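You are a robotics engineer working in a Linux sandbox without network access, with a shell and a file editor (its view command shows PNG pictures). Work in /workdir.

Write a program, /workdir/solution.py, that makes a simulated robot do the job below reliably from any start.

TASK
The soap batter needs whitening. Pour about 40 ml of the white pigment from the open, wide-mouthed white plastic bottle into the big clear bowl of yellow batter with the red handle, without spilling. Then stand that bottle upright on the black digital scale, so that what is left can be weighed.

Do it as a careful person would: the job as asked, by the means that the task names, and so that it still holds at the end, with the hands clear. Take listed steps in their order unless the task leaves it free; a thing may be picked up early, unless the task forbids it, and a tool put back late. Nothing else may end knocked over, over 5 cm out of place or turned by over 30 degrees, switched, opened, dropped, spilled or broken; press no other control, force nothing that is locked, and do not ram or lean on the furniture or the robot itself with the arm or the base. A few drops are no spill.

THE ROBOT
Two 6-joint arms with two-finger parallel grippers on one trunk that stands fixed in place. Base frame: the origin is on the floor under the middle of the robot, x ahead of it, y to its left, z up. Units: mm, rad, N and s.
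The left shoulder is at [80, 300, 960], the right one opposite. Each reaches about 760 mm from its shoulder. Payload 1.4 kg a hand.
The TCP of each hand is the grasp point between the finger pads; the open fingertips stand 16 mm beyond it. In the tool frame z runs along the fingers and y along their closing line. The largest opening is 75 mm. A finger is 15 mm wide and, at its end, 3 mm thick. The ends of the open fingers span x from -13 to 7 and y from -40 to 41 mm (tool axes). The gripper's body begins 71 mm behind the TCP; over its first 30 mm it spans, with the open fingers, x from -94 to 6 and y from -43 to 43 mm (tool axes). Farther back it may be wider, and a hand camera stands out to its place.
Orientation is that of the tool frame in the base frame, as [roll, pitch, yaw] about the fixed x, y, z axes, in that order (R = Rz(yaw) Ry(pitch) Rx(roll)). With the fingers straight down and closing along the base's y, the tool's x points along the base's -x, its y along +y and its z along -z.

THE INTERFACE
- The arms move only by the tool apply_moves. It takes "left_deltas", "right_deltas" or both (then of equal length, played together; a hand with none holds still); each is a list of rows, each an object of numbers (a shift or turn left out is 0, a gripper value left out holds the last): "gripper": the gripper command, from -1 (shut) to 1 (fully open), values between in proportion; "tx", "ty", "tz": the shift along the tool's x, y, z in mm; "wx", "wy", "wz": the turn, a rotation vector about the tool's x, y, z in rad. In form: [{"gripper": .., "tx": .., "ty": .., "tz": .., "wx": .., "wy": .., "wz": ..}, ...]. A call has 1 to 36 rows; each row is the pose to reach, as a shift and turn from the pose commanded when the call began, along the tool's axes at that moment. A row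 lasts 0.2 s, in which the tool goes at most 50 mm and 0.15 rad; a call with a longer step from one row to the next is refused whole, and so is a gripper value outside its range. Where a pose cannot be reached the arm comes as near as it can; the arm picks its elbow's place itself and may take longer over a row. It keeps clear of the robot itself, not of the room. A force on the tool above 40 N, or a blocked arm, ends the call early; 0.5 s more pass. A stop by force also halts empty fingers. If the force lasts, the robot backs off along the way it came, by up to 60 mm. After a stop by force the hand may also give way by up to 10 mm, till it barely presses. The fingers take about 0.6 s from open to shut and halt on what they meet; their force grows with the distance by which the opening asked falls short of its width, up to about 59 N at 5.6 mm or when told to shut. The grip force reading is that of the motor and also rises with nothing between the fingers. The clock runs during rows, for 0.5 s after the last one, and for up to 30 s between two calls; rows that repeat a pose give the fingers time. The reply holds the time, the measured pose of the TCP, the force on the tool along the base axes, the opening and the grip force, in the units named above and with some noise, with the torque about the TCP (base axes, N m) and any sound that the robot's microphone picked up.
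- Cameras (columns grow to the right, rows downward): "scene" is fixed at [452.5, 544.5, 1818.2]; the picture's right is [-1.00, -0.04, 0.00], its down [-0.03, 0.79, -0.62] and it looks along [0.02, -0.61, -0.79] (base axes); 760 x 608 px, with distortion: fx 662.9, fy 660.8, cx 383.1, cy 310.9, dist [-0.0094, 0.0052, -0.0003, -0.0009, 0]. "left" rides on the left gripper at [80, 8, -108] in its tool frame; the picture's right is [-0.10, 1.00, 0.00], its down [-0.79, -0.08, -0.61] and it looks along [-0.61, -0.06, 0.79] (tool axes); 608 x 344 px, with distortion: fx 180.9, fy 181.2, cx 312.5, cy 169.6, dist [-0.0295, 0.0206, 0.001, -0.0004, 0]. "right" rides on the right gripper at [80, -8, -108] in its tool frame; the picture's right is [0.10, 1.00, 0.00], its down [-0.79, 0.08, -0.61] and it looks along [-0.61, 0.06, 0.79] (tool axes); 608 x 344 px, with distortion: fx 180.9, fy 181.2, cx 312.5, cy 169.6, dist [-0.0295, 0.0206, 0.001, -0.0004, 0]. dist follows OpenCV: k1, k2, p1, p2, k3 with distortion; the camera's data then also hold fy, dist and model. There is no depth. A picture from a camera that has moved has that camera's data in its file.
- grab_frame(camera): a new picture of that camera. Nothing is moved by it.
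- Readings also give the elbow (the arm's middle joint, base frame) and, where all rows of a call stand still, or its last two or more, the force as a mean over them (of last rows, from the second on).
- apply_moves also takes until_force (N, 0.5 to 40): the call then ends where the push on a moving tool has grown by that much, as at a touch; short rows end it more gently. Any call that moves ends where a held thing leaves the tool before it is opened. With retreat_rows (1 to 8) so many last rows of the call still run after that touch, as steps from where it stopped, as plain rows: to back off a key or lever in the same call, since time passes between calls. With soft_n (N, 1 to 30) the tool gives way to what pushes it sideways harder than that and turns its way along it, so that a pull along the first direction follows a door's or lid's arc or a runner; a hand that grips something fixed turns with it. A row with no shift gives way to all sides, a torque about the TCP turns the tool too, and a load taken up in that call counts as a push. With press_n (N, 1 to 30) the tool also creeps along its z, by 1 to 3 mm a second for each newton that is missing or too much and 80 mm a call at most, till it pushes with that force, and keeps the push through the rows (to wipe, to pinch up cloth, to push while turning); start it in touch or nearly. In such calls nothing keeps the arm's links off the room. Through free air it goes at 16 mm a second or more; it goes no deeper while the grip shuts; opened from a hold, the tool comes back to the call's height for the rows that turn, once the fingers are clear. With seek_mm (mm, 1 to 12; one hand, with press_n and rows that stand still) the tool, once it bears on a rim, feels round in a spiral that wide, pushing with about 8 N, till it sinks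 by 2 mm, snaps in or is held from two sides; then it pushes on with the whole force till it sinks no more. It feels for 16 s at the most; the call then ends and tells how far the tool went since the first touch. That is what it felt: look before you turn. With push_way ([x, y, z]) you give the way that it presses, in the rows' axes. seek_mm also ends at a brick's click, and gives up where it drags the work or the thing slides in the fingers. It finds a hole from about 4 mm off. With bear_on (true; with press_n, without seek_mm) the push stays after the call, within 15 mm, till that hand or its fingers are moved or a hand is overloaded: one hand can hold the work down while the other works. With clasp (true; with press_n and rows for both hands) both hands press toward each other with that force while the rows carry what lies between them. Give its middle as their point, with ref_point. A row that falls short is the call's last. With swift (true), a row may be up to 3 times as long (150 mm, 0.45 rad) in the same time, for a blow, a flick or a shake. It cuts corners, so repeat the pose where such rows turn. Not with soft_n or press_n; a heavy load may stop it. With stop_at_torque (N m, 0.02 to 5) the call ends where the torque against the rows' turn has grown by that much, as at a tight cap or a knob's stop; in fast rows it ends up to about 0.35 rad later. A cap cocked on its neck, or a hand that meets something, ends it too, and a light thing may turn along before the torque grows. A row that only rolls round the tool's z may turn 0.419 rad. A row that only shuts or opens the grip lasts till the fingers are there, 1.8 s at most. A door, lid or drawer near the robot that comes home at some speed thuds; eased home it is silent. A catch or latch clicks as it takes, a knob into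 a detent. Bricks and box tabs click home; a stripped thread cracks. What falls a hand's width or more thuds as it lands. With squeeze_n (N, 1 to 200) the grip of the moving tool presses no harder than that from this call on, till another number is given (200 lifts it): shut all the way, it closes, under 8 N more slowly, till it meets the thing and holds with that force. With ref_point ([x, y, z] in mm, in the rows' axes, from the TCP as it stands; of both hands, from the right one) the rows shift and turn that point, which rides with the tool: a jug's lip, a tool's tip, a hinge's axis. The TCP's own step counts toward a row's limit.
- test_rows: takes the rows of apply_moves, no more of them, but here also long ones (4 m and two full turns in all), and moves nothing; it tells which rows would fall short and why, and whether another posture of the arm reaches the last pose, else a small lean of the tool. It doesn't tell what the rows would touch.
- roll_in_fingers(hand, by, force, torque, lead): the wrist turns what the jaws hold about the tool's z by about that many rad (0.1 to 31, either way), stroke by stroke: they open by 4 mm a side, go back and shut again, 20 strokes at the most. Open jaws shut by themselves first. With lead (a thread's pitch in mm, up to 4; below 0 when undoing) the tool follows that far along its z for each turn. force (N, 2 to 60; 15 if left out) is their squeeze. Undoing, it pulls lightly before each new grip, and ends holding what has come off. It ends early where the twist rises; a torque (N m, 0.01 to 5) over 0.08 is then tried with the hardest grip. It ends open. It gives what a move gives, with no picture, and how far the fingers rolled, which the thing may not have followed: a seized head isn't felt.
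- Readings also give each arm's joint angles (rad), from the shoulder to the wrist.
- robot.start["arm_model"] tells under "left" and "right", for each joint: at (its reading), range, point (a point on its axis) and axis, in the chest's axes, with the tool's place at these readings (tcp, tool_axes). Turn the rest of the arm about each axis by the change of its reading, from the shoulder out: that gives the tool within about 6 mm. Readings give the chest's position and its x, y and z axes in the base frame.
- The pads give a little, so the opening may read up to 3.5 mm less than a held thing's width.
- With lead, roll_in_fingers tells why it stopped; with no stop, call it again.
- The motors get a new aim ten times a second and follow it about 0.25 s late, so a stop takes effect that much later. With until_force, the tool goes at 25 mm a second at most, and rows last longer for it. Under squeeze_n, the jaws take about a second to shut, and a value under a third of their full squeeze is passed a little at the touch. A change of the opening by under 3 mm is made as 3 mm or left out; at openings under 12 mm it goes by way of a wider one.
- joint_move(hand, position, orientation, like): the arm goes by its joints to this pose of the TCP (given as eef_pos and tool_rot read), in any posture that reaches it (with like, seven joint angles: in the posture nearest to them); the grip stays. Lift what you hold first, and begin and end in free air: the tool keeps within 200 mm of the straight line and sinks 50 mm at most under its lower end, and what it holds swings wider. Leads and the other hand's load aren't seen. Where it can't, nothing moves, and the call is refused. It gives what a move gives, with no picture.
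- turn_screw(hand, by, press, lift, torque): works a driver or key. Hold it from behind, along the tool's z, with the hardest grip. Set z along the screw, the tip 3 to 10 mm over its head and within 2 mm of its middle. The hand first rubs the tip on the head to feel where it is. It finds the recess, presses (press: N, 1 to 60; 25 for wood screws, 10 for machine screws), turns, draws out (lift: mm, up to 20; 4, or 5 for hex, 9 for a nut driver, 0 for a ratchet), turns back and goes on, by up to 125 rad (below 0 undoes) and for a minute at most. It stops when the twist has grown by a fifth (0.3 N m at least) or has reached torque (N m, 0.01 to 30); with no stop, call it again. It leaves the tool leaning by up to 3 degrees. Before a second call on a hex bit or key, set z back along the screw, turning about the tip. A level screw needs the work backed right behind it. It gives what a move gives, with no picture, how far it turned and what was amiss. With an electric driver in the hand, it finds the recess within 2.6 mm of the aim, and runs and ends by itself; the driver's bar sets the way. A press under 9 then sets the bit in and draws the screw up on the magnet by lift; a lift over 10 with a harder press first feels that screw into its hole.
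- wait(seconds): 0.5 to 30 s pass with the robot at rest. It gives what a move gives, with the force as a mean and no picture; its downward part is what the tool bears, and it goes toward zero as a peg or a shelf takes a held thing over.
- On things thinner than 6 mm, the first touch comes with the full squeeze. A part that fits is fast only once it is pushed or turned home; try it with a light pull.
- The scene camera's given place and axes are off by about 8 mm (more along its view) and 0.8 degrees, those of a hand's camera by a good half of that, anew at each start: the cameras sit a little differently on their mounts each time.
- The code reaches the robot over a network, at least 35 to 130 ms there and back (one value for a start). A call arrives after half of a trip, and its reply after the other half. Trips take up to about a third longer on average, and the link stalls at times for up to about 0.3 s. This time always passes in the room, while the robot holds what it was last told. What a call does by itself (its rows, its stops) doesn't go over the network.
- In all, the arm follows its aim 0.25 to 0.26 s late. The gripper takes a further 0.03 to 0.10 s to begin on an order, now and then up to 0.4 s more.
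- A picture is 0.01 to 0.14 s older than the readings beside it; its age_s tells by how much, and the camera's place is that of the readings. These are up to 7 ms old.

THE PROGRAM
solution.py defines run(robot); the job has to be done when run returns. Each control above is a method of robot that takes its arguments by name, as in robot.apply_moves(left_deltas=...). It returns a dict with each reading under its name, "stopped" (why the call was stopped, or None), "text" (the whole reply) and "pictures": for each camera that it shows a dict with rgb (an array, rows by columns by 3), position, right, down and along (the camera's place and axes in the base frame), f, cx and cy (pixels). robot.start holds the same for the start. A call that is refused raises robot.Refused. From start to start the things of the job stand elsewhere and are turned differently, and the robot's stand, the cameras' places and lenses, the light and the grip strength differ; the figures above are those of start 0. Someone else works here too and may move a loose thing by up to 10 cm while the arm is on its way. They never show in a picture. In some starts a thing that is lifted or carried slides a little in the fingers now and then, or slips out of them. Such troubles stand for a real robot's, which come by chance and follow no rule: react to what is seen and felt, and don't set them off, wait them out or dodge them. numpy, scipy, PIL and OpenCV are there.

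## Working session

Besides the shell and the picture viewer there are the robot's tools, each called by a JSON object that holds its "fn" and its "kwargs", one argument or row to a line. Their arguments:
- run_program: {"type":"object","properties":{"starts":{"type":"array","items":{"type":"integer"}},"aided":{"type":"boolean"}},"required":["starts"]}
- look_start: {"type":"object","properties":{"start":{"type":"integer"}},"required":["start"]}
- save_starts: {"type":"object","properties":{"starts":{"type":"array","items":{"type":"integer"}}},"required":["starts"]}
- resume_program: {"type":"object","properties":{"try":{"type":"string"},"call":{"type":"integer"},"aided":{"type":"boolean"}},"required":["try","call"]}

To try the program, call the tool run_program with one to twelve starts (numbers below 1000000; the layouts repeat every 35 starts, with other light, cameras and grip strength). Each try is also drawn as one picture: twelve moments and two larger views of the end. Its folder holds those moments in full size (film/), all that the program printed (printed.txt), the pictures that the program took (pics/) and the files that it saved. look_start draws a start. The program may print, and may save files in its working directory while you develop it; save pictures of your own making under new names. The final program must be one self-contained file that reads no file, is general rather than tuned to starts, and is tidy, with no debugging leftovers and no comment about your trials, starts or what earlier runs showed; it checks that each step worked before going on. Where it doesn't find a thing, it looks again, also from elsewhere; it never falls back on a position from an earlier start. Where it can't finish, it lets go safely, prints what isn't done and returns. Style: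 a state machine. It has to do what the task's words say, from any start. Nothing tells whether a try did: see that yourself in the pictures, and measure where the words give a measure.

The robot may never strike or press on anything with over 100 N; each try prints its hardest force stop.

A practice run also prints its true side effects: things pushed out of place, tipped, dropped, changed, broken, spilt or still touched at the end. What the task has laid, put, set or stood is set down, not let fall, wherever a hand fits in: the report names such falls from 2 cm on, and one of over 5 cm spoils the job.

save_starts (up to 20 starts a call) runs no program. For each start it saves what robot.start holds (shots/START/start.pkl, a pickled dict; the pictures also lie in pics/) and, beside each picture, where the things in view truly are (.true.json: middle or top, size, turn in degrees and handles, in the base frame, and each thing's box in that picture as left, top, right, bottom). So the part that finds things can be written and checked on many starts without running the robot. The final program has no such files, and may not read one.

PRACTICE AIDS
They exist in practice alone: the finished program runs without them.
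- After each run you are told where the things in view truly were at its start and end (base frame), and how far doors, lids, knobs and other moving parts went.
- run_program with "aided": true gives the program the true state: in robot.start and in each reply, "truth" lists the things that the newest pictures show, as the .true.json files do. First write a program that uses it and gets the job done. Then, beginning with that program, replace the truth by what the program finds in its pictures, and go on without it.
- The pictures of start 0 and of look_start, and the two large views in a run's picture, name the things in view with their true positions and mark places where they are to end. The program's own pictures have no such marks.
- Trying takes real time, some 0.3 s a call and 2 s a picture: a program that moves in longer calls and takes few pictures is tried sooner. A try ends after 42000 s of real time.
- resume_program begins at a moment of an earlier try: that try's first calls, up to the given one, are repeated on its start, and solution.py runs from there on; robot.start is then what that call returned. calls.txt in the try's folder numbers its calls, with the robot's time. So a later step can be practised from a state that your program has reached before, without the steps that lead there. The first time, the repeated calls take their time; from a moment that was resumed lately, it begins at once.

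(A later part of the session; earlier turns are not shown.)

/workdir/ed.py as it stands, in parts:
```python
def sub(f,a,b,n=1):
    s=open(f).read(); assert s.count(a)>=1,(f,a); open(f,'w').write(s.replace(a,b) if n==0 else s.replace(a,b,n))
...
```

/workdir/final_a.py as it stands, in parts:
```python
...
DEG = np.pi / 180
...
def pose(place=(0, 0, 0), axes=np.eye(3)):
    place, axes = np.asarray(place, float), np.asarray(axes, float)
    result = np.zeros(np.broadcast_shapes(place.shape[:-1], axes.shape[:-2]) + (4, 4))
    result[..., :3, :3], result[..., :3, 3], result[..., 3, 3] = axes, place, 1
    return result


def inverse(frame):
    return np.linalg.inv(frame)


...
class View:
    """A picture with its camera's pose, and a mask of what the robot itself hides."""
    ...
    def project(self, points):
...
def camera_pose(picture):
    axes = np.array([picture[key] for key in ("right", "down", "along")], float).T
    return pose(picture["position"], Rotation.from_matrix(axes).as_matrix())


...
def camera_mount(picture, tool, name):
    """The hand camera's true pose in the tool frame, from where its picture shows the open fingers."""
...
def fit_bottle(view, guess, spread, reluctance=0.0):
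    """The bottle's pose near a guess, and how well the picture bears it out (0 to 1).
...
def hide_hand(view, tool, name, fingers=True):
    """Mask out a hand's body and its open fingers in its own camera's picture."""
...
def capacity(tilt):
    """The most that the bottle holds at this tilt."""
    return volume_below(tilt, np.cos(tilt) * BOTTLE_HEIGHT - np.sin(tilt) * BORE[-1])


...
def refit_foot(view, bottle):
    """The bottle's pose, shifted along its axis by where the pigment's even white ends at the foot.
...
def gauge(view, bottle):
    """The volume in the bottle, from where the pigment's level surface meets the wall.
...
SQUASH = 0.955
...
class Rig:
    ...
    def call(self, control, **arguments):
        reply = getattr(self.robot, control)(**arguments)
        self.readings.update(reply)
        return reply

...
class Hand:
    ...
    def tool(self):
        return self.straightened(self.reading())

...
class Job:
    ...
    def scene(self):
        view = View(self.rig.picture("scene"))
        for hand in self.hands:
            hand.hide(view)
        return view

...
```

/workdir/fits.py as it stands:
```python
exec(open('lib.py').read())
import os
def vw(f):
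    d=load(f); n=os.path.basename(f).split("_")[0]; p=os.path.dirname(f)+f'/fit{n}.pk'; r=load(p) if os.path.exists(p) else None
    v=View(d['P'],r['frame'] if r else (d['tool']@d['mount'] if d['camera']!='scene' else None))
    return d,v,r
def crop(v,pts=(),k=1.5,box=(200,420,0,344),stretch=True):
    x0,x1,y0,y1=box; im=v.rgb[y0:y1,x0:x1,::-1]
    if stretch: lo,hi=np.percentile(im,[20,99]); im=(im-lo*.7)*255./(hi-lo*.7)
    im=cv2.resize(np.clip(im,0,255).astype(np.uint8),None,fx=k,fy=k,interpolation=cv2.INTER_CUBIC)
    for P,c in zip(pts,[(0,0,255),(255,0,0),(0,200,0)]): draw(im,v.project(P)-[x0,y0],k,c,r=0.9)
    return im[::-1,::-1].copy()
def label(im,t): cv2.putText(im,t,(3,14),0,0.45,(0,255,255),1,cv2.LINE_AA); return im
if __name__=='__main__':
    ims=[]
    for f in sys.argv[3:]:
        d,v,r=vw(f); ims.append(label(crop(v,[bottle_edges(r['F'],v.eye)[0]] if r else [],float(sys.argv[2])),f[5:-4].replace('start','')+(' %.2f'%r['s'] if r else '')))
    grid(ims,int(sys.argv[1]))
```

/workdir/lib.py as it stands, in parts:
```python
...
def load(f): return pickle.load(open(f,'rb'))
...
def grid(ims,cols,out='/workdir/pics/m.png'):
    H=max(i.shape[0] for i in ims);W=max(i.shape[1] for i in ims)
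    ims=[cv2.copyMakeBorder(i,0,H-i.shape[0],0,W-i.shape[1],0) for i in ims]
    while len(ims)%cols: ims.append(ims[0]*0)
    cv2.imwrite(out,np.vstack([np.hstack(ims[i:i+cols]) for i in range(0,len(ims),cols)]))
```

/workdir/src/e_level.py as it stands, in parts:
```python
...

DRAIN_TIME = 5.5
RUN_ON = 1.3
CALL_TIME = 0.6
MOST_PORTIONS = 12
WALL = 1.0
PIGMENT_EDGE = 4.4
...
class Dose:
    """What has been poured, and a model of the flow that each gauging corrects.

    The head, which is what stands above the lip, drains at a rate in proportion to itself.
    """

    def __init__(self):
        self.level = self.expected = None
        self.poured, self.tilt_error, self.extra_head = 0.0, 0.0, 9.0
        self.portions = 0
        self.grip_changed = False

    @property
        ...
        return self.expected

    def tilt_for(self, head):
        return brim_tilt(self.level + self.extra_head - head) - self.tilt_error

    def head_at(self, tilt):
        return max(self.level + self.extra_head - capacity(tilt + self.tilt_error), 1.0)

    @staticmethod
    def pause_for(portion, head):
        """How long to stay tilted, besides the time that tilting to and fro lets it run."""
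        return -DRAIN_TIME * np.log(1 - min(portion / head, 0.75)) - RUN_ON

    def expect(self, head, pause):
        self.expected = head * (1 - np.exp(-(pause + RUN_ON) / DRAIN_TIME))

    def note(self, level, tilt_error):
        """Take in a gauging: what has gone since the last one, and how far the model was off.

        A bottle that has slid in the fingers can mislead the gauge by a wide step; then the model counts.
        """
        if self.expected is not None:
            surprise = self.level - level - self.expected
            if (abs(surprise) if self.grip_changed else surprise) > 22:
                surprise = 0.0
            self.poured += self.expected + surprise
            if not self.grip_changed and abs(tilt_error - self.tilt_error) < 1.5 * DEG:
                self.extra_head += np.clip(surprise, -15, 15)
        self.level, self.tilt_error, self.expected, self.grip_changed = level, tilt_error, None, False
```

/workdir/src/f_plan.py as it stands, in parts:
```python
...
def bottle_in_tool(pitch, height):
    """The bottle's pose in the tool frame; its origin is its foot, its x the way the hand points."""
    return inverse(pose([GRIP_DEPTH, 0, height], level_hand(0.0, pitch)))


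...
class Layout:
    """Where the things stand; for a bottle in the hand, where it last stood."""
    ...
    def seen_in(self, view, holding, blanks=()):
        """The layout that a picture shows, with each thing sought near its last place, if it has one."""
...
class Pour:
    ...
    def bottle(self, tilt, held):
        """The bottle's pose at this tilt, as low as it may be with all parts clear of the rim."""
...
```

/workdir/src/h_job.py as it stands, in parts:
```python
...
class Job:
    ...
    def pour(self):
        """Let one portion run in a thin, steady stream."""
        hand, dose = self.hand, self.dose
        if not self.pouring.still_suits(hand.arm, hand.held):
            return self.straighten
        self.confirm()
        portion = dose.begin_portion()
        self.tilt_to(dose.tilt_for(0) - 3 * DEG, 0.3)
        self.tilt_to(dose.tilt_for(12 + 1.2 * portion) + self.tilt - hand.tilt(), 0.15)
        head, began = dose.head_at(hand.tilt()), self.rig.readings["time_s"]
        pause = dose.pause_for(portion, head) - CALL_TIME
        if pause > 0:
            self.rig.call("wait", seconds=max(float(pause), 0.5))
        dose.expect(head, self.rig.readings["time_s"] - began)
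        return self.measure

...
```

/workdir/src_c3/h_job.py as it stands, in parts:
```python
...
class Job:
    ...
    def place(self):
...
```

```bash
cd /workdir && cp final_a.py solution.py; grep -hE 'left the tool' runs/02[2-8]_*/log.txt | grep -v STATE | awk '{print $1,$2,$3,$4,$5,$6,$7}' | head -0; for f in runs/02[2-8]_*/log.txt; do grep -B1 -E '^(lift|carry|set_down|measure|pour).*left the tool' $f | grep -v '^--' | sed -E 's/ dp .* op / op /; s/: the held.*//' | tr '\n' '|' ; grep -qE '^(lift|carry|set_down).*left the tool' $f && echo " $f"; done | cut -c1-330
```

```text
lift 5 t=107.6 [482.6  23.3 992.4] op 63.3  |lift 16 t=110.0 [ 486.9   20.1 1079. ] op 0.0 stopped in row 7 (left hand)| runs/022_start35/log.txt
lift 5 t=38.0 [594.7  -4.4 982.6] op 62.4  |lift 16 t=41.1 [ 599.7   -3.7 1105.2] op 0.0 stopped in row 10 (right hand)| runs/023_start12/log.txt
lift 5 t=52.0 [712.6  21.1 977.2] op 64.6  |lift 18 t=55.0 [ 683.5   36.4 1118.1] op 0.0 stopped in row 12 (left hand)| runs/023_start7/log.txt
lift 5 t=122.1 [656.6  65.7 981.2] op 63.7  |lift 18 t=124.6 [ 660.7   66.3 1095.4] op 0.0 stopped in row 9 (right hand)| runs/024_start0/log.txt
lift 5 t=85.7 [631.  -31.4 979.1] op 64.5  |lift 16 t=88.2 [ 629.7  -31.2 1050.8] op 48.5 stopped in row 8 (right hand)| runs/024_start14/log.txt
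lift 5 t=74.8 [631.3   2.4 981. ] op 63.4  |lift 18 t=77.4 [ 631.    -1.5 1081. ] op 0.0 stopped in row 8 (right hand)| runs/025_start0/log.txt
lift 5 t=96.3 [639.5 -10.2 978.9] op 63.6  |lift 16 t=99.1 [ 650.2   -6.4 1084.1] op 0.0 stopped in row 9 (right hand)| runs/025_start15/log.txt
lift 5 t=36.2 [494.7  55.1 978.9] op 62.7  |lift 16 t=39.8 [ 501.7   57.  1133.2] op 0.0 stopped in row 12 (right hand)| runs/027_start72/log.txt
lift 5 t=38.0 [624.7 128.3 977.4] op 64.2  |lift 18 t=40.2 [ 625.7  130.4 1067.6] op 0.0 stopped in row 8 (right hand)| runs/027_start76/log.txt
lift 5 t=32.8 [625.9  56.3 980.6] op 64.4  |lift 17 t=35.6 [ 631.6   60.1 1107.5] op 0.0 stopped in row 10 (right hand)| runs/027_start79/log.txt
lift 5 t=182.2 [453.8 -37.5 976.1] op 63.5  |lift 16 t=184.8 [ 459.7  -33.8 1071.7] op 0.0 stopped in row 8 (right hand)|lift 5 t=222.1 [456.4 -35.5 978.5] op 63.1  |lift 16 t=225.2 [ 463.5  -31.  1101.8] op 0.0 stopped in row 10 (right hand)| runs/028_start106/log.txt
```

View /workdir/pics/d029.png

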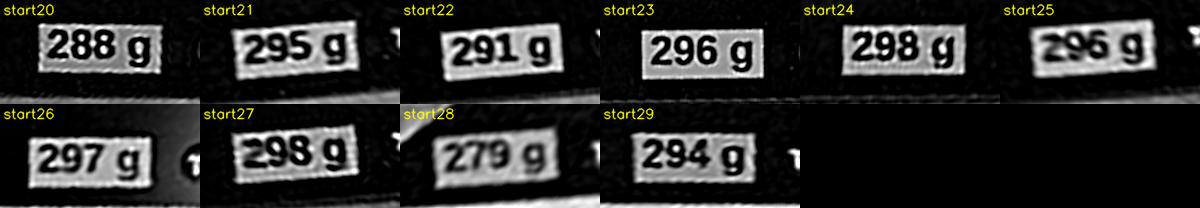

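```bash
cd /workdir && cat > solution.py <<'E'
import numpy as np
from scipy.spatial.transform import Rotation
def run(robot):
    r=robot.start
    up=Rotation.from_euler("xyz",r["right_tool_rot"]).as_matrix().T@[0,0,1.]
    print(r["time_s"],r["right_eef_pos"],r["right_opening"],r["right_wrist_force"])
    for k in range(7):
        r=robot.apply_moves(right_deltas=[dict(zip(("tx","ty","tz"),(up*d).tolist())) for d in (6,18,30)])
        t=[x for x in robot.grab_frame(camera="scene").get("truth",[]) if "bottle" in x["name"]]
        print(r["time_s"],r["right_eef_pos"],r["right_opening"],r["right_finger_force"],r["right_wrist_force"],r["stopped"],[(x["centre"],x["tilt"]) for x in t])
        if r["stopped"]: break
E
tr '\n' ';' < runs/029_start28/calls.txt | sed 's/ s apply_moves/m/g; s/ s grab_frame/g/g; s/ s wait/WAIT/g'
```

```text
1 0.1g;2 8.4m;3 13.5m;4 13.6g;5 21.8m;6 21.9g;7 30.0m;8 35.7m;9 35.8g;10 38.5m;11 43.6m;12 43.7g;13 45.0g;14 51.4m;15 51.4g;16 57.7m;17 63.4m;18 63.4g;19 64.7g;20 69.6m;21 69.7g;22 70.9g;23 73.1m;24 73.1g;25 74.7m;26 75.7m;27 76.7m;28 76.7g;29 79.7m;30 80.6m;31 82.4m;32 84.0m;33 87.7m;34 87.8g;35 88.3g;36 92.1m;37 94.5m;38 94.5g;39 96.4m;40 96.5g;41 98.5m;42 98.6g;43 100.6m;44 100.6g;45 102.2m;46 102.3g;47 104.2m;48 104.3g;49 105.1g;50 108.6m;51 110.6m;52 113.4WAIT;53 116.9m;54 117.0g;55 119.4m;56 119.5g;57 122.0m;58 122.0g;59 124.5m;60 124.5g;61 125.8g;62 129.3m;63 130.8m;64 133.1WAIT;65 136.7m;66 136.7g;67 139.0m;68 139.0g;69 141.2m;70 141.3g;71 143.4m;72 143.5g;73 144.6g;74 148.2m;75 149.7m;76 152.1WAIT;77 155.7m;78 155.7g;79 158.1m;80 158.1g;81 160.3m;82 160.4g;83 162.6m;84 162.7g;85 163.8g;86 167.9m;87 169.5m;88 173.1m;89 173.1g;90 175.3m;91 175.4g;92 177.6m;93 177.6g;94 179.8m;95 179.9g;96 181.7m;97 181.8g;98 184.0m;99 184.1g;100 185.2g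;101 189.4m;102 191.3m;103 192.4WAIT;104 196.2m;105 196.2g;106 198.9m;107 198.9g;108 201.2m;109 201.2g;110 203.7m;111 203.8g;112 205.9m;113 205.9g;114 211.1m;115 211.2g;116 212.0g;117 217.4m;118 217.5g;119 218.5g;120 221.7m;121 222.9m;122 224.1m;123 225.2m;124 226.4m;125 227.6m;126 228.7m;127 229.9m;128 231.1m;129 232.2m;130 233.4m;131 234.6m;132 235.8m;133 237.3m;134 239.1m;135 242.5m;136 242.5g;137 249.0m;138 249.1g;
```

{"fn": "resume_program", "kwargs": {
  "try": "029_start20",
  "call": 40,
  "aided": true
}}

```text
start 20: the program ran to its end; ended at 93 s after 10 calls; force stops 0; side effects: spilled 5 ml or g; white bottle was dropped, not set down; something was spilt; picture: runs/031_start20/film.png
truly, at the start (base frame, mm): titanium dioxide bottle middle [550.0, 40.0, 975.0], turned -90.0 degrees; batter bowl middle [590.0, -238.0, 965.0], turned -158.0 degrees; digital scale pan top [568.0, 180.0, 918.0], turned -90.0 degrees; digital scale tare button middle [464.0, 125.0, 919.0], slid to -0.0 (shut 0.0, open 2.0); digital scale middle [550.0, 180.0, 909.0], turned -90.0 degrees; nozzle cap middle [550.0, -450.0, 926.0], turned -90.0 degrees
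truly, at the end (base frame, mm): titanium dioxide bottle middle [580.0, 58.0, 975.0], turned 78.0 degrees; batter bowl middle [590.0, -238.0, 965.0], turned -158.0 degrees; digital scale pan top [568.0, 182.0, 918.0], turned -89.0 degrees; digital scale tare button middle [465.0, 126.0, 919.0], slid to -0.0 (shut 0.0, open 2.0); digital scale middle [550.0, 182.0, 909.0], turned -89.0 degrees; large measuring jug middle [901.0, -9.0, 967.0], turned -66.0 degrees
truly, parts that move: digital scale tare button slides from 0 (shut) to 2 (open) mm: -0 at the start, -0 to -0 on the way, -0 at the end
86.1 [549.3, 46.0, 995.7] 62.7 [4.9, 3.9, -1.6]
87.3 [546.4, 44.1, 1004.7] 62.7 52.3 [3.2, 3.0, -6.4] None [([547.0, 37.0, 984.0], 2)]
88.6 [546.0, 43.3, 1036.8] 62.7 52.8 [0.1, -0.5, -6.5] None [([546.0, 37.0, 1016.0], 2)]
90.0 [546.8, 43.5, 1066.9] 62.7 52.6 [-0.7, -0.8, -6.2] None [([547.0, 37.0, 1046.0], 1)]
91.3 [544.5, 41.9, 1096.4] 62.7 53.4 [-0.7, -1.8, -6.6] None [([545.0, 37.0, 1072.0], 1)]
93.3 [546.4, 42.7, 1157.3] 0.0 42.6 [0.7, 0.2, 0.7] stopped in row 3 (right hand): the held thing left the tool; the commanded pose is now the measured one [([580.0, 58.0, 975.0], 0)]
```

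```bash
cd /workdir && cp final_a.py solution.py
```

```text
(no output)
```

```bash
cd /workdir; ls runs/029_start28/pics | grep png | tr '\n' ' '; cat > z3.py <<'E'
__name__='x'; exec(open('fits.py').read()); ims=[]
for f in sys.argv[3:]:
    P=json.load(open(f[:-3]+'json')); P['rgb']=cv2.imread(f)[:,:,::-1]; v=View(P)
    ims.append(label(crop(v,[],float(sys.argv[2]),box=(215,410,0,300)),os.path.basename(f)))
grid(ims,int(sys.argv[1]))
E
```

```text
000_left.png 000_right.png 000_scene.png 001_scene.png 006_scene.png 009_right.png 014_scene.png 018_scene.png 019_scene.png 022_right.png 027_scene.png 028_left.png 031_scene.png 032_left.png 034_left.png 039_left.png 047_left.png 048_scene.png 052_left.png 054_left.png 056_left.png 059_left.png 061_left.png 063_left.png 064_scene.png 070_left.png 073_left.png 075_left.png 077_left.png 078_scene.png 084_left.png 086_left.png 089_left.png 091_left.png 092_scene.png 098_left.png 100_left.png 102_left.png 104_left.png 105_scene.png 110_left.png 112_left.png 114_left.png 116_left.png 118_left.png 121_left.png 122_scene.png 128_left.png 130_left.png 132_left.png 134_left.png 136_left.png 139_left.png 140_scene.png 142_scene.png 143_left.png 162_left.png 164_scene.png 
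```

```bash
cd /workdir && python3 z3.py 7 1.15 runs/029_start28/pics/{047,052,056,063,070,075,084,089,098,102,110,114,128,132}_left.png && echo ok
```

```text
ok
```

View /workdir/pics/m.png

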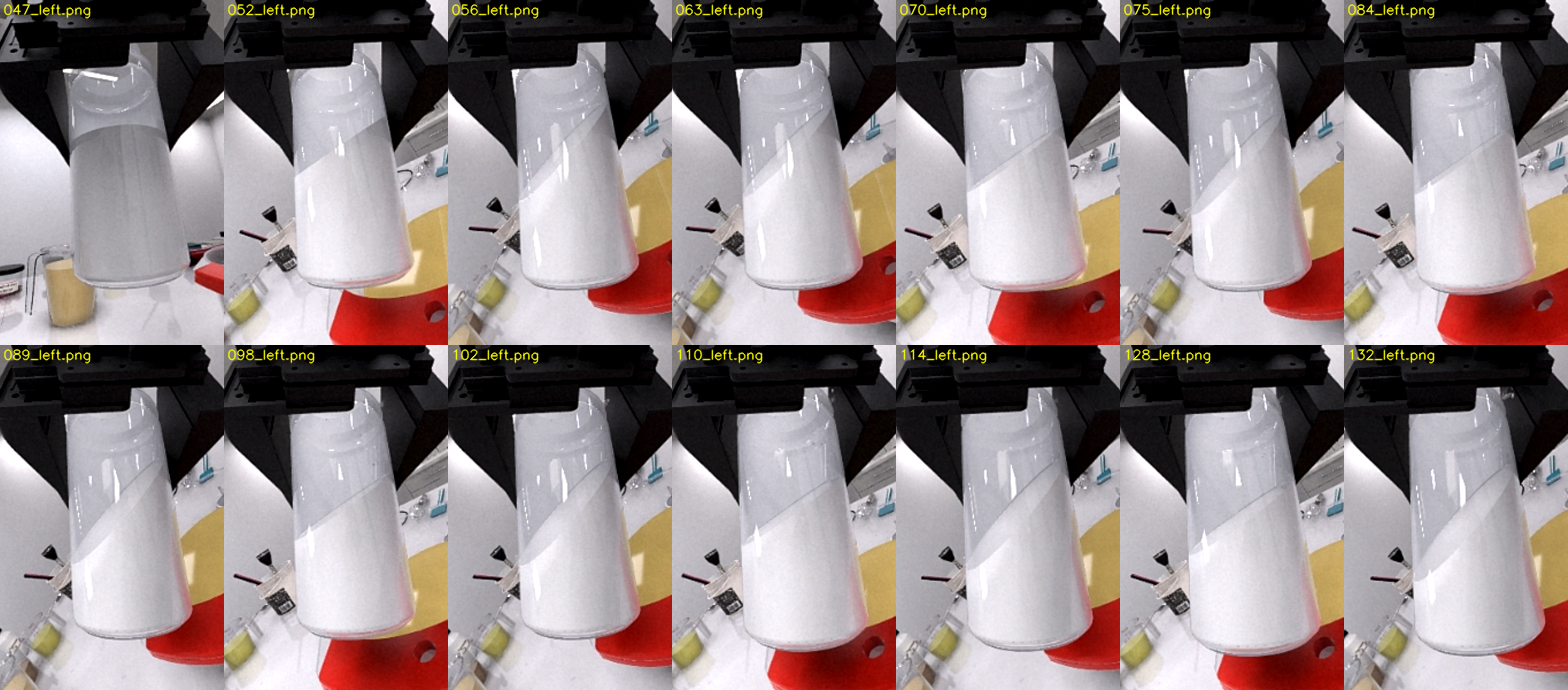

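```bash
cd /workdir && cat > t_28.py <<'E'
__name__='x'; exec(open('fits.py').read())
r,name=sys.argv[1],sys.argv[2]; first=int(sys.argv[3]); cal=int(sys.argv[4])
S=load('shots/0/start.pkl'); T0=pose(S[name+'_eef_pos'],Rotation.from_euler('xyz',S[name+'_tool_rot']).as_matrix()); nom=inverse(T0)@camera_pose(S['pictures'][name])
def pic(f): P=json.load(open(f[:-3]+'json')); P['rgb']=cv2.imread(f)[:,:,::-1]; return P
P=pic(f'{r}/pics/{cal:03d}_{name}.png'); tool=camera_pose(P)@inverse(nom); mount,c=camera_mount(P,tool,name)
held=bottle_in_tool(22*DEG,75); last=0
for f in sorted(glob.glob(f'{r}/pics/*_{name}.png')):
    n=int(os.path.basename(f)[:3])
    if n<first: continue
    P=pic(f); tool=camera_pose(P)@inverse(nom); v=View(P,tool@mount); hide_hand(v,tool,name,False); v.frame=tool@np.diag([1,1/SQUASH,1,1])@mount
    F,s=fit_bottle(v,tool@held,[8,1.5,22,0.015,0.1] if n==first else [4,1,12,.01,.04],reluctance=0.045); ch=inverse(tool@held)@F
    slid=n==first or abs(ch[2,3])>=4 or np.linalg.norm(ch[:2,2])>5*DEG
    if slid: held=held@ch
    F2=refit_foot(v,F); V,t,q=gauge(v,F2); g=inverse(inverse(tool)@F2)
    if n-last>3: print()
    last=n; print(n,'s %.2f foot %.1f h %.1f pitch %.1f'%(s,(inverse(F)@F2)[2,3],g[2,3],np.arcsin(-g[2,2])/DEG),'V %.1f tilt %.1f read %.1f q %.2f'%(V,t/DEG,np.arccos((tool@held)[2,2])/DEG,q),'SLID' if slid else '')
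E
python3 t_28.py runs/029_start28 left 47 32
```

```text
47 s 0.49 foot 1.8 h 75.9 pitch 20.7 V 258.3 tilt 1.3 read 5.0 q 0.81 SLID

52 s 0.52 foot -0.6 h 76.3 pitch 19.0 V 261.4 tilt 32.4 read 26.7 q 1.04 
54 s 0.48 foot 1.8 h 76.0 pitch 20.1 V 247.5 tilt 36.6 read 33.8 q 0.64 
56 s 0.50 foot 1.6 h 75.9 pitch 20.8 V 255.4 tilt 45.4 read 40.7 q 0.81 
59 s 0.52 foot 1.4 h 75.8 pitch 20.4 V 256.4 tilt 50.2 read 46.8 q 0.82 
61 s 0.47 foot 1.6 h 75.7 pitch 20.5 V 254.8 tilt 50.4 read 44.8 q 0.83 
63 s 0.47 foot 1.6 h 75.9 pitch 20.5 V 255.2 tilt 43.7 read 39.1 q 0.78 

70 s 0.49 foot -0.6 h 76.2 pitch 21.4 V 226.5 tilt 31.7 read 27.8 q 0.73 
73 s 0.48 foot -0.8 h 76.4 pitch 19.8 V 227.3 tilt 36.6 read 33.3 q 0.75 
75 s 0.50 foot 1.2 h 76.1 pitch 21.0 V 227.2 tilt 45.1 read 40.5 q 0.83 
77 s 0.51 foot 1.2 h 76.0 pitch 20.9 V 226.5 tilt 51.2 read 46.4 q 0.91 

84 s 0.48 foot -0.6 h 76.2 pitch 22.0 V 220.8 tilt 31.3 read 28.1 q 0.57 
86 s 0.50 foot 1.2 h 76.2 pitch 22.7 V 220.4 tilt 36.7 read 33.4 q 0.76 
89 s 0.50 foot 1.2 h 76.1 pitch 22.6 V 220.7 tilt 45.0 read 40.4 q 0.86 
91 s 0.52 foot 0.8 h 76.4 pitch 22.2 V 221.7 tilt 51.9 read 46.7 q 0.90 

98 s 0.47 foot -0.6 h 76.2 pitch 21.9 V 222.1 tilt 30.4 read 27.7 q 0.64 
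100 s 0.49 foot -0.6 h 76.4 pitch 21.4 V 217.9 tilt 38.8 read 33.7 q 0.79 
102 s 0.50 foot 1.0 h 76.2 pitch 22.4 V 218.6 tilt 45.0 read 40.4 q 0.85 
104 s 0.53 foot 1.0 h 76.2 pitch 22.4 V 219.2 tilt 50.4 read 46.4 q 0.92 

110 s 0.47 foot -0.2 h 78.7 pitch 22.2 V 223.9 tilt 30.6 read 27.8 q 0.65 
112 s 0.46 foot 0.4 h 79.6 pitch 20.9 V 227.1 tilt 36.2 read 33.6 q 0.80 
114 s 0.50 foot 0.0 h 81.1 pitch 19.4 V 226.9 tilt 45.4 read 40.2 q 0.92 
116 s 0.48 foot 0.4 h 78.8 pitch 22.2 V 219.5 tilt 51.0 read 46.6 q 0.98 
118 s 0.50 foot 0.6 h 78.6 pitch 22.6 V 218.9 tilt 50.3 read 44.7 q 0.96 
121 s 0.50 foot 1.0 h 78.4 pitch 22.9 V 217.8 tilt 43.0 read 38.6 q 0.90 

128 s 0.47 foot -0.2 h 79.6 pitch 20.6 V 211.6 tilt 30.7 read 27.9 q 0.66 
130 s 0.48 foot 1.2 h 79.4 pitch 21.2 V 201.9 tilt 37.8 read 33.4 q 0.83 
132 s 0.48 foot 0.4 h 79.9 pitch 20.4 V 204.3 tilt 45.0 read 40.0 q 0.81 
134 s 0.49 foot 0.8 h 79.6 pitch 20.6 V 204.4 tilt 51.2 read 46.6 q 0.95 
136 s 0.49 foot 0.8 h 79.6 pitch 20.8 V 204.1 tilt 49.8 read 44.4 q 0.93 
139 s 0.42 foot -1.0 h 82.5 pitch 17.4 V 211.4 tilt 4.4 read 4.6 q 0.47 

143 s 0.23 foot 0.0 h 72.5 pitch 20.5 V 298.8 tilt 6.9 read 3.8 q 0.27 SLID

162 s 0.16 foot -2.6 h 77.6 pitch 20.4 V 273.5 tilt 12.0 read 5.6 q 0.66 
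```

```bash
cd /workdir && cat > t_flow3.py <<'E'
__name__='x'; exec(open('lib.py').read()); import re
rows=[]
for r in sorted(glob.glob('runs/02[35678]_*')):
    prev=pour=None; k=0
    for l in open(r+'/log.txt'):
        m=re.match(r'LEVEL (\S+) .*gaugebias (\S+) pitch (\S+)',l)
        if m:
            cur=list(map(float,m.groups()))
            if pour and prev: k+=1; rows.append((r[5:],k,prev[0],prev[1],cur[1],cur[2]-prev[2],*pour,prev[0]-cur[0]))
            prev,pour=cur,None
        m=re.match(r'POUR want (\S+) head (\S+) pause (\S+) tilt (\S+) extra (\S+)',l)
        if m: pour=list(map(float,m.groups()))
names=np.array([x[0] for x in rows]); A=np.array([x[1:] for x in rows]); pickle.dump((names,A),open('flow.pk','wb'))
k,V,b0,b1,dp,want,head,pause,tilt,extra,got=A.T; ok=dp==0; print(len(A),ok.sum())
TT=np.arange(60,85,.25); CC=np.array([capacity(t*DEG) for t in TT]); cap=lambda t:np.interp(t,TT,CC)
def model(p,power,bias):
    h=np.maximum(V-cap(tilt+bias)+p[0],1e-3); t=pause+p[2]
    if power==1: return h*(1-np.exp(-t/p[1]))
    return h-30*((h/30)**(1-power)+(power-1)*t/p[1])**(1/(1-power))
for lab,bias in (('b0',b0),('half',b0/2),('none',0*b0),('mean',(b0+b1)/2)):
  for power in (1,1.5,2,2.5):
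    f=least_squares(lambda p:(model(p,power,bias)-got)[ok],[9,5,1.3],loss='soft_l1',f_scale=3); e=got-model(f.x,power,bias)
    pairs=[(e[i],e[i+1]) for i in range(len(e)-1) if names[i]==names[i+1] and k[i]==1 and ok[i] and ok[i+1]]
    print(lab,power,f.x,'first sd %.1f later sd %.1f mean %.1f/%.1f corr %.2f slope %.2f'%(e[ok&(k==1)].std(),e[ok&(k>1)].std(),e[ok&(k==1)].mean(),e[ok&(k>1)].mean(),np.corrcoef(np.array(pairs).T)[0,1],np.polyfit(*np.array(pairs).T,1)[0]),'slid sd %.1f'%e[~ok].std())
E
python3 t_flow3.py
```

```text
125 112
b0 1 [2.59 2.96 0.71] first sd 6.9 later sd 3.0 mean -0.1/-0.1 corr 0.40 slope 0.19 slid sd 7.8
b0 1.5 [7.79 3.5  0.78] first sd 6.9 later sd 2.9 mean -0.2/-0.1 corr 0.37 slope 0.17 slid sd 7.7
b0 2 [13.25  4.82  0.82] first sd 6.9 later sd 2.9 mean -0.2/-0.1 corr 0.35 slope 0.16 slid sd 7.6
b0 2.5 [18.9   7.52  0.85] first sd 6.9 later sd 2.9 mean -0.2/-0.1 corr 0.34 slope 0.16 slid sd 7.6
half 1 [13.75  4.49  0.52] first sd 7.1 later sd 3.6 mean 1.0/-1.2 corr 0.70 slope 0.35 slid sd 8.1
half 1.5 [22.75  6.76  0.55] first sd 7.1 later sd 3.6 mean 1.0/-1.1 corr 0.71 slope 0.36 slid sd 8.1
half 2 [32.55 12.19  0.56] first sd 7.2 later sd 3.6 mean 1.0/-1.1 corr 0.71 slope 0.36 slid sd 8.1
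half 2.5 [42.65 25.05  0.57] first sd 7.2 later sd 3.6 mean 1.0/-1.1 corr 0.71 slope 0.35 slid sd 8.2
none 1 [58.56 11.2   0.29] first sd 7.7 later sd 4.6 mean 2.7/-2.0 corr 0.46 slope 0.26 slid sd 9.0
none 1.5 [95.22 32.35  0.28] first sd 7.7 later sd 4.6 mean 2.7/-2.0 corr 0.45 slope 0.25 slid sd 9.1
none 2 [133.61 113.     0.28] first sd 7.7 later sd 4.7 mean 2.7/-2.1 corr 0.43 slope 0.24 slid sd 9.2
none 2.5 [172.56 450.67   0.27] first sd 7.7 later sd 4.7 mean 2.7/-2.1 corr 0.43 slope 0.24 slid sd 9.2
mean 1 [4.44 3.29 0.78] first sd 5.7 later sd 2.6 mean 0.7/0.0 corr 0.50 slope 0.24 slid sd 6.4
mean 1.5 [10.34  4.11  0.86] first sd 5.7 later sd 2.4 mean 0.6/-0.0 corr 0.50 slope 0.23 slid sd 6.2
mean 2 [16.13  5.86  0.91] first sd 5.6 later sd 2.4 mean 0.6/-0.0 corr 0.50 slope 0.22 slid sd 6.1
mean 2.5 [22.16  9.45  0.94] first sd 5.6 later sd 2.4 mean 0.6/-0.0 corr 0.50 slope 0.22 slid sd 6.1
```

```bash
cd /workdir && cat > t_flow4.py <<'E'
__name__='x'; exec(open('lib.py').read())
names,A=load('flow.pk'); k,V,b0,b1,dp,want,head,pause,tilt,extra,got=A.T; ok=dp==0
TT=np.arange(60,85,.25); CC=np.array([capacity(t*DEG) for t in TT]); cap=lambda t:np.interp(t,TT,CC)
h0=V-cap(tilt+b0); old=head*(1-np.exp(-(pause+1.3)/5.5))
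def model(p): h=np.maximum(h0+p[0],0); return h*(1-np.exp(-(pause+p[2]+p[3]*h)/p[1]))
for fix in (0,1):
    f=least_squares(lambda p:np.r_[(model(p)-got)[ok]/np.where(k[ok]==1,2,1),p[3]*(1e4 if fix else 0)],[3,3,.7,0],loss='soft_l1',f_scale=3); e=got-model(f.x); print(f.x.round(3).tolist())
    for lo,hi in ((0,.1),(.9,1.5),(1.5,2.3),(2.3,9)):
        m=ok&(k>1)&(pause>=lo)&(pause<hi); print(lo,hi,m.sum(),'head %.0f..%.0f'%(h0[m].min(),h0[m].max()),'got %.1f'%got[m].mean(),'new %.1f +- %.1f max %.1f'%(e[m].mean(),e[m].std(),e[m].max()),'old %.1f +- %.1f max %.1f'%((got-old)[m].mean(),(got-old)[m].std(),(got-old)[m].max()))
m=(pause<.1); print(np.c_[h0,got,dp][m][np.argsort(h0[m])].T)
print(np.c_[k,h0,pause,got,e,dp][~ok])
E
python3 t_flow4.py
```

```text
[6.394, 4.579, 0.261, 0.032]
0 0.1 17 head -7..21 got 3.0 new 0.7 +- 1.7 max 4.6 old -1.1 +- 1.6 max 2.1
0.9 1.5 22 head 1..29 got 5.8 new 0.2 +- 2.3 max 4.8 old -2.0 +- 2.4 max 3.3
1.5 2.3 17 head 2..31 got 10.2 new 0.1 +- 2.4 max 4.3 old -0.2 +- 3.6 max 7.8
2.3 9 12 head -2..34 got 14.7 new -1.6 +- 4.8 max 8.2 old -0.3 +- 4.5 max 8.2
[3.94, 3.395, 0.719, 0.0]
0 0.1 17 head -7..21 got 3.0 new 0.7 +- 1.7 max 4.7 old -1.1 +- 1.6 max 2.1
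0.9 1.5 22 head 1..29 got 5.8 new 0.1 +- 2.2 max 4.7 old -2.0 +- 2.4 max 3.3
1.5 2.3 17 head 2..31 got 10.2 new -0.0 +- 2.5 max 4.5 old -0.2 +- 3.6 max 7.8
2.3 9 12 head -2..34 got 14.7 new -1.6 +- 4.8 max 8.0 old -0.3 +- 4.5 max 8.2
[[-7.   -3.5  -2.8   3.59  3.69  4.49  5.59  7.29  7.29  8.69  8.9   9.1  12.8  15.6  16.1  18.91 20.9  20.91 23.7 ]
 [ 1.7   4.8   2.4   0.9   1.1   1.1   4.8   3.    1.3   5.1   2.7   2.4   2.4   3.8   2.5   3.6  -2.8   7.1   9.3 ]
 [ 0.    0.    0.    0.    0.    0.    0.    0.    0.    0.    0.    0.    0.    0.    0.    0.   13.    0.    5.  ]]
[[  1.    37.1    4.2   32.8    1.4    7.  ]
 [  1.    36.3    4.2   15.9  -14.89   7.  ]
 [  1.    38.29   4.1   35.9    3.88   5.  ]
 [  1.    34.9    4.9   29.1   -2.32   6.  ]
 [  1.    37.49   4.8   15.9  -17.38   7.  ]
 [  2.    11.9    1.2   14.3    7.46   6.  ]
 [  1.    37.89   4.    38.5    7.09  10.  ]
 [  1.    30.52   4.1   18.    -8.12   5.  ]
 [  3.    23.7    0.     9.3    4.03   5.  ]
 [  1.    41.79   2.3   32.6    5.66   5.  ]
 [  2.    20.9    0.    -2.8   -7.54  13.  ]
 [  2.    11.59   1.1    5.    -1.44   5.  ]
 [  3.     0.2    1.1    2.2    0.48   5.  ]]
```

```bash
cd /workdir && python3 - <<'E'
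from ed import *
f='src/e_level.py'
sub(f,'''DRAIN_TIME = 5.5
RUN_ON = 1.3
CALL_TIME = 0.6
MOST_PORTIONS = 12
''','''DRAIN_TIME = 3.6
RUN_ON = 0.9
CALL_TIME = 0.6
HEADS = (20.0, 38.0)
MOST_PORTIONS = 14
''')
sub(f,'''    The head, which is what stands above the lip, drains at a rate in proportion to itself.
''','''    The head, which is what stands above the lip, drains at a rate in proportion to itself. So an error
    in the tilt counts the less the shorter the bottle stays tilted, and small portions are quick dips.
''')
sub(f,"self.extra_head = 0.0, 0.0, 9.0","self.extra_head = 0.0, 0.0, 4.0")
sub(f,'''    @staticmethod
    def pause_for(''','''    @staticmethod
    def head_for(portion):
        return np.clip(portion / (1 - np.exp(-RUN_ON / DRAIN_TIME)), *HEADS)

    @staticmethod
    def pause_for(''')
sub(f,'''                surprise = 0.0
            self.poured += self.expected + surprise
''','''                surprise = 0.0
            surprise = max(surprise, -self.expected)
            self.poured += self.expected + surprise
''')
sub(f,"self.extra_head += np.clip(surprise, -15, 15)","self.extra_head += 0.6 * surprise")
f='src/h_job.py'
sub(f,"dose.tilt_for(12 + 1.2 * portion)","dose.tilt_for(dose.head_for(portion))")
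sub(f,'''        if pause > 0:
            self.rig.call("wait", seconds=max(float(pause), 0.5))
''','''        if pause >= 0.5:
            self.rig.call("wait", seconds=float(pause))
''')
E
./mk.sh dev/none.py
cat > z4.py <<'E'
__name__='x'; exec(open('fits.py').read()); ims=[]
for f in sys.argv[1:]:
    P=json.load(open(f[:-3]+'json')); P['rgb']=cv2.imread(f)[:,:,::-1]; v=View(P); u=v.project(np.array([509,79,975.])).astype(int)
    ims.append(label(cv2.resize(cv2.imread(f)[u[1]-85:u[1]+85,u[0]-85:u[0]+85],None,fx=1.5,fy=1.5),os.path.basename(f)))
grid(ims,len(ims))
E
python3 z4.py runs/029_start28/pics/{000,006,014,018,019,027}_scene.png && echo ok
```

```text
ok
```

View /workdir/pics/m.png

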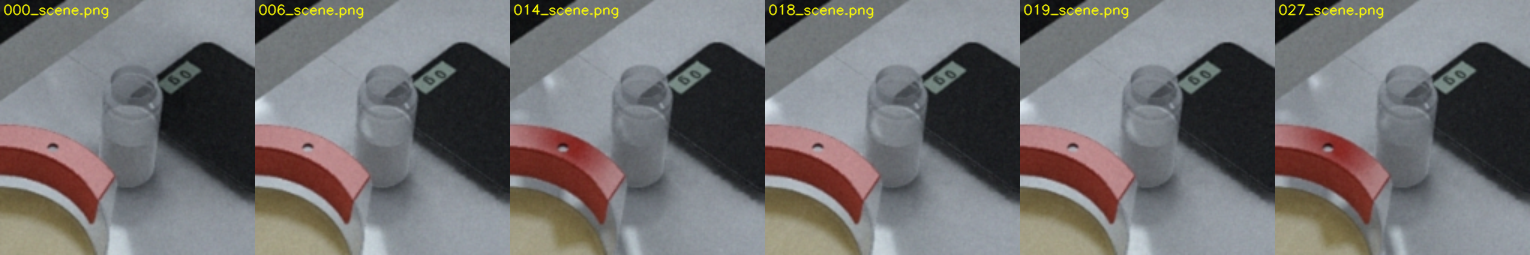

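```bash
cd /workdir && cat > t_f28.py <<'E'
__name__='x'; exec(open('fits.py').read())
T={20:(550,40,550,180),21:(547,40,600,180),22:(550,-60,550,80),23:(550,-10,550,130),24:(474,0,600,180),25:(602,-3,550,180),26:(509,60,550,230),27:(482,-31,550,130),28:(509,79,550,230),29:(581,-50,550,130)}
def pic(f): P=json.load(open(f[:-3]+'json')); P['rgb']=cv2.imread(f)[:,:,::-1]; return P
for s,t in T.items():
    fs=sorted(glob.glob(f'runs/029_start{s}/pics/*scene.png'))[1:(7 if s==28 else 3)]; L=Layout(); out=[]
    for f in fs:
        M=L.seen_in(View(pic(f)),False)
        if L.bowl is None: L=M
        out.append('%s %s s%.2f'%(os.path.basename(f)[:3],(M.bottle.place[:2]-t[:2]-(L.scale.place[:2]-t[2:])).round().tolist(),M.bottle.score))
    print(s,'scale err',(L.scale.place[:2]-t[2:]).tolist(),'| bottle rel. to scale:',' | '.join(out),flush=True)
E
python3 t_f28.py
```

```text
20 scale err [-10.0, -28.0] | bottle rel. to scale: 001 [-2.0, -3.0] s0.74 | 006 [-2.0, -4.0] s1.56
21 scale err [-4.0, 12.0] | bottle rel. to scale: 001 [2.0, 2.0] s1.34 | 005 [1.0, -1.0] s0.96
22 scale err [-10.0, -20.0] | bottle rel. to scale: 001 [-1.0, 8.0] s1.50 | 006 [-2.0, 7.0] s0.52
23 scale err [6.0, 2.0] | bottle rel. to scale: 001 [1.0, -1.0] s1.49 | 006 [1.0, -1.0] s1.42
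24 scale err [12.0, -20.0] | bottle rel. to scale: 001 [0.0, -2.0] s1.24 | 005 [1.0, -3.0] s1.12
25 scale err [6.0, -24.0] | bottle rel. to scale: 001 [3.0, 11.0] s1.25 | 006 [4.0, 9.0] s1.04
26 scale err [-14.0, 6.0] | bottle rel. to scale: 001 [4.0, -2.0] s1.28 | 006 [4.0, -2.0] s1.22
27 scale err [18.0, 2.0] | bottle rel. to scale: 001 [0.0, 0.0] s1.52 | 006 [0.0, 1.0] s1.17
28 scale err [-2.0, -6.0] | bottle rel. to scale: 001 [-8.0, 19.0] s0.77 | 006 [-9.0, 18.0] s0.76 | 014 [-9.0, 19.0] s0.73 | 018 [-10.0, 19.0] s0.77 | 019 [-9.0, 18.0] s0.80 | 027 [-9.0, 19.0] s0.63
29 scale err [10.0, 2.0] | bottle rel. to scale: 001 [-2.0, 6.0] s0.66 | 006 [-2.0, 6.0] s0.66
```

{"fn": "run_program", "kwargs": {
  "starts": [28,63,55,56,57,59,61,62],
  "aided": false
}}

```text
start 28: the program ran to its end; ended at 411 s after 199 calls; force stops 0; side effects: none; picture: runs/032_start28/film.png
truly, at the start (base frame, mm): titanium dioxide bottle middle [509.0, 79.0, 975.0], turned 97.0 degrees; batter bowl middle [538.0, -162.0, 965.0], turned -74.0 degrees; digital scale pan top [568.0, 230.0, 918.0], turned -90.0 degrees; digital scale tare button middle [464.0, 175.0, 919.0], slid to -0.0 (shut 0.0, open 2.0); digital scale middle [550.0, 230.0, 909.0], turned -90.0 degrees; nozzle cap middle [550.0, -400.0, 926.0], turned -90.0 degrees
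truly, at the end (base frame, mm): titanium dioxide bottle middle [547.0, 197.0, 993.0], turned 62.0 degrees; batter bowl middle [538.0, -162.0, 965.0], turned -74.0 degrees; digital scale pan top [568.0, 230.0, 918.0], turned -90.0 degrees; digital scale tare button middle [464.0, 175.0, 919.0], slid to -0.0 (shut 0.0, open 2.0); digital scale middle [550.0, 230.0, 909.0], turned -90.0 degrees
truly, parts that move: digital scale tare button slides from 0 (shut) to 2 (open) mm: -0 at the start, -0 to -0 on the way, -0 at the end
Trouble: the bottle seems to have been moved.
Trouble: the right hand was stopped: stopped in row 9 (right hand): the held thing left the tool; the commanded pose is now the measured one.
Trouble: the bottle seems to have been moved.
About 50 ml of pigment have been poured.
Not done: pouring 40 ml.
The bottle stands on the scale.

start 63: the program ran to its end; ended at 142 s after 83 calls; force stops 0; side effects: none; picture: runs/032_start63/film.png
truly, at the start (base frame, mm): titanium dioxide bottle middle [509.0, 79.0, 975.0], turned 97.0 degrees; batter bowl middle [538.0, -162.0, 965.0], turned -74.0 degrees; digital scale pan top [568.0, 230.0, 918.0], turned -90.0 degrees; digital scale tare button middle [464.0, 175.0, 919.0], slid to -0.0 (shut 0.0, open 2.0); digital scale middle [550.0, 230.0, 909.0], turned -90.0 degrees; nozzle cap middle [550.0, -400.0, 926.0], turned -90.0 degrees
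truly, at the end (base frame, mm): titanium dioxide bottle middle [578.0, 224.0, 993.0], turned 66.0 degrees; batter bowl middle [538.0, -162.0, 965.0], turned -74.0 degrees; digital scale pan top [568.0, 230.0, 918.0], turned -90.0 degrees; digital scale tare button middle [464.0, 175.0, 919.0], slid to -0.0 (shut 0.0, open 2.0); digital scale middle [550.0, 230.0, 909.0], turned -90.0 degrees
truly, parts that move: digital scale tare button slides from 0 (shut) to 2 (open) mm: -0 at the start, -0 to -0 on the way, -0 at the end
About 39 ml of pigment have been poured.
The bottle stands on the scale.

start 55: the program ran to its end; ended at 128 s after 65 calls; force stops 0; side effects: none; picture: runs/032_start55/film.png
truly, at the start (base frame, mm): titanium dioxide bottle middle [550.0, 40.0, 975.0], turned -90.0 degrees; batter bowl middle [590.0, -238.0, 965.0], turned -158.0 degrees; digital scale pan top [568.0, 180.0, 918.0], turned -90.0 degrees; digital scale tare button middle [464.0, 125.0, 919.0], slid to -0.0 (shut 0.0, open 2.0); digital scale middle [550.0, 180.0, 909.0], turned -90.0 degrees; nozzle cap middle [550.0, -450.0, 926.0], turned -90.0 degrees
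truly, at the end (base frame, mm): titanium dioxide bottle middle [555.0, 161.0, 993.0], turned -90.0 degrees; batter bowl middle [590.0, -238.0, 965.0], turned -158.0 degrees; digital scale pan top [568.0, 180.0, 918.0], turned -90.0 degrees; digital scale tare button middle [464.0, 125.0, 919.0], slid to -0.0 (shut 0.0, open 2.0); digital scale middle [550.0, 180.0, 909.0], turned -90.0 degrees
truly, parts that move: digital scale tare button slides from 0 (shut) to 2 (open) mm: -0 at the start, -0 to -0 on the way, -0 at the end
About 41 ml of pigment have been poured.
The bottle stands on the scale.

start 56: the program ran to its end; ended at 210 s after 119 calls; force stops 0; side effects: none; picture: runs/032_start56/film.png
truly, at the start (base frame, mm): titanium dioxide bottle middle [547.0, 40.0, 975.0], turned -74.0 degrees; batter bowl middle [600.0, -203.0, 965.0], turned -159.0 degrees; digital scale pan top [618.0, 180.0, 918.0], turned -90.0 degrees; digital scale tare button middle [514.0, 125.0, 919.0], slid to -0.0 (shut 0.0, open 2.0); digital scale middle [600.0, 180.0, 909.0], turned -90.0 degrees; nozzle cap middle [600.0, -450.0, 926.0], turned -90.0 degrees
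truly, at the end (base frame, mm): titanium dioxide bottle middle [624.0, 158.0, 993.0], turned -58.0 degrees; batter bowl middle [600.0, -203.0, 965.0], turned -159.0 degrees; digital scale pan top [618.0, 180.0, 918.0], turned -90.0 degrees; digital scale tare button middle [514.0, 125.0, 919.0], slid to -0.0 (shut 0.0, open 2.0); digital scale middle [600.0, 180.0, 909.0], turned -90.0 degrees
truly, parts that move: digital scale tare button slides from 0 (shut) to 2 (open) mm: -0 at the start, -0 to -0 on the way, -0 at the end
About 46 ml of pigment have been poured.
The bottle stands on the scale.

start 57: the program ran to its end; ended at 143 s after 79 calls; force stops 0; side effects: none; picture: runs/032_start57/film.png
truly, at the start (base frame, mm): titanium dioxide bottle middle [550.0, -60.0, 975.0], turned -90.0 degrees; batter bowl middle [553.0, -286.0, 965.0], turned 24.0 degrees; digital scale pan top [568.0, 80.0, 918.0], turned -90.0 degrees; digital scale tare button middle [464.0, 25.0, 919.0], slid to -0.0 (shut 0.0, open 2.0); nozzle cap middle [550.0, -550.0, 926.0], turned -90.0 degrees; digital scale middle [550.0, 80.0, 909.0], turned -90.0 degrees
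truly, at the end (base frame, mm): titanium dioxide bottle middle [559.0, 69.0, 993.0], turned -50.0 degrees; batter bowl middle [553.0, -286.0, 965.0], turned 24.0 degrees; digital scale pan top [568.0, 80.0, 918.0], turned -90.0 degrees; digital scale tare button middle [464.0, 25.0, 919.0], slid to -0.0 (shut 0.0, open 2.0); digital scale middle [550.0, 80.0, 909.0], turned -90.0 degrees
truly, parts that move: digital scale tare button slides from 0 (shut) to 2 (open) mm: -0 at the start, -0 to -0 on the way, -0 at the end
About 38 ml of pigment have been poured.
The bottle stands on the scale.

start 59: the program ran to its end; ended at 254 s after 137 calls; force stops 0; side effects: none; picture: runs/032_start59/film.png
truly, at the start (base frame, mm): titanium dioxide bottle middle [474.0, 0.0, 975.0], turned 102.0 degrees; batter bowl middle [671.0, -110.0, 965.0], turned 0.0 degrees; digital scale pan top [618.0, 180.0, 918.0], turned -90.0 degrees; digital scale tare button middle [514.0, 125.0, 919.0], slid to -0.0 (shut 0.0, open 2.0); digital scale middle [600.0, 180.0, 909.0], turned -90.0 degrees; nozzle cap middle [600.0, -450.0, 926.0], turned -90.0 degrees
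truly, at the end (base frame, mm): titanium dioxide bottle middle [613.0, 184.0, 993.0], turned 142.0 degrees; batter bowl middle [671.0, -110.0, 965.0], turned 0.0 degrees; digital scale pan top [618.0, 180.0, 918.0], turned -90.0 degrees; digital scale middle [600.0, 180.0, 909.0], turned -90.0 degrees
truly, parts that move: digital scale tare button slides from 0 (shut) to 2 (open) mm: -0 at the start, -0 to -0 on the way, -0 at the end
Trouble: the left hand was stopped: stopped in row 14 (left hand): the held thing left the tool; the commanded pose is now the measured one.
About 42 ml of pigment have been poured.
The bottle stands on the scale.

start 61: the program ran to its end; ended at 224 s after 121 calls; force stops 0; side effects: none; picture: runs/032_start61/film.png
truly, at the start (base frame, mm): titanium dioxide bottle middle [509.0, 60.0, 975.0], turned 37.0 degrees; batter bowl middle [596.0, -150.0, 965.0], turned 169.0 degrees; digital scale pan top [568.0, 230.0, 918.0], turned -90.0 degrees; digital scale tare button middle [464.0, 175.0, 919.0], slid to -0.0 (shut 0.0, open 2.0); digital scale middle [550.0, 230.0, 909.0], turned -90.0 degrees; nozzle cap middle [550.0, -400.0, 926.0], turned -90.0 degrees
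truly, at the end (base frame, mm): titanium dioxide bottle middle [574.0, 224.0, 993.0], turned 60.0 degrees; batter bowl middle [596.0, -150.0, 965.0], turned 169.0 degrees; digital scale pan top [568.0, 230.0, 918.0], turned -90.0 degrees; digital scale tare button middle [464.0, 175.0, 919.0], slid to -0.0 (shut 0.0, open 2.0); digital scale middle [550.0, 230.0, 909.0], turned -90.0 degrees
truly, parts that move: digital scale tare button slides from 0 (shut) to 2 (open) mm: -0 at the start, -0 to -0 on the way, -0 at the end
About 41 ml of pigment have been poured.
The bottle stands on the scale.

start 62: the program ran to its end; ended at 219 s after 118 calls; force stops 0; side effects: none; picture: runs/032_start62/film.png
truly, at the start (base frame, mm): titanium dioxide bottle middle [482.0, -31.0, 975.0], turned -14.0 degrees; batter bowl middle [573.0, -251.0, 965.0], turned -80.0 degrees; digital scale pan top [568.0, 130.0, 918.0], turned -90.0 degrees; digital scale tare button middle [464.0, 75.0, 919.0], slid to -0.0 (shut 0.0, open 2.0); digital scale middle [550.0, 130.0, 909.0], turned -90.0 degrees; nozzle cap middle [550.0, -500.0, 926.0], turned -90.0 degrees
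truly, at the end (base frame, mm): titanium dioxide bottle middle [565.0, 119.0, 993.0], turned -32.0 degrees; batter bowl middle [573.0, -251.0, 965.0], turned -80.0 degrees; digital scale pan top [568.0, 130.0, 918.0], turned -90.0 degrees; digital scale tare button middle [464.0, 76.0, 919.0], slid to -0.0 (shut 0.0, open 2.0); digital scale middle [550.0, 131.0, 909.0], turned -90.0 degrees
truly, parts that move: digital scale tare button slides from 0 (shut) to 2 (open) mm: -0 at the start, -0 to -0 on the way, -0 at the end
Trouble: the right hand was stopped: stopped in row 16 (right hand): the held thing left the tool; the commanded pose is now the measured one.
Trouble: the right hand was stopped: stopped in row 9 (right hand): the held thing left the tool; the commanded pose is now the measured one.
About 39 ml of pigment have been poured.
The bottle stands on the scale.
```

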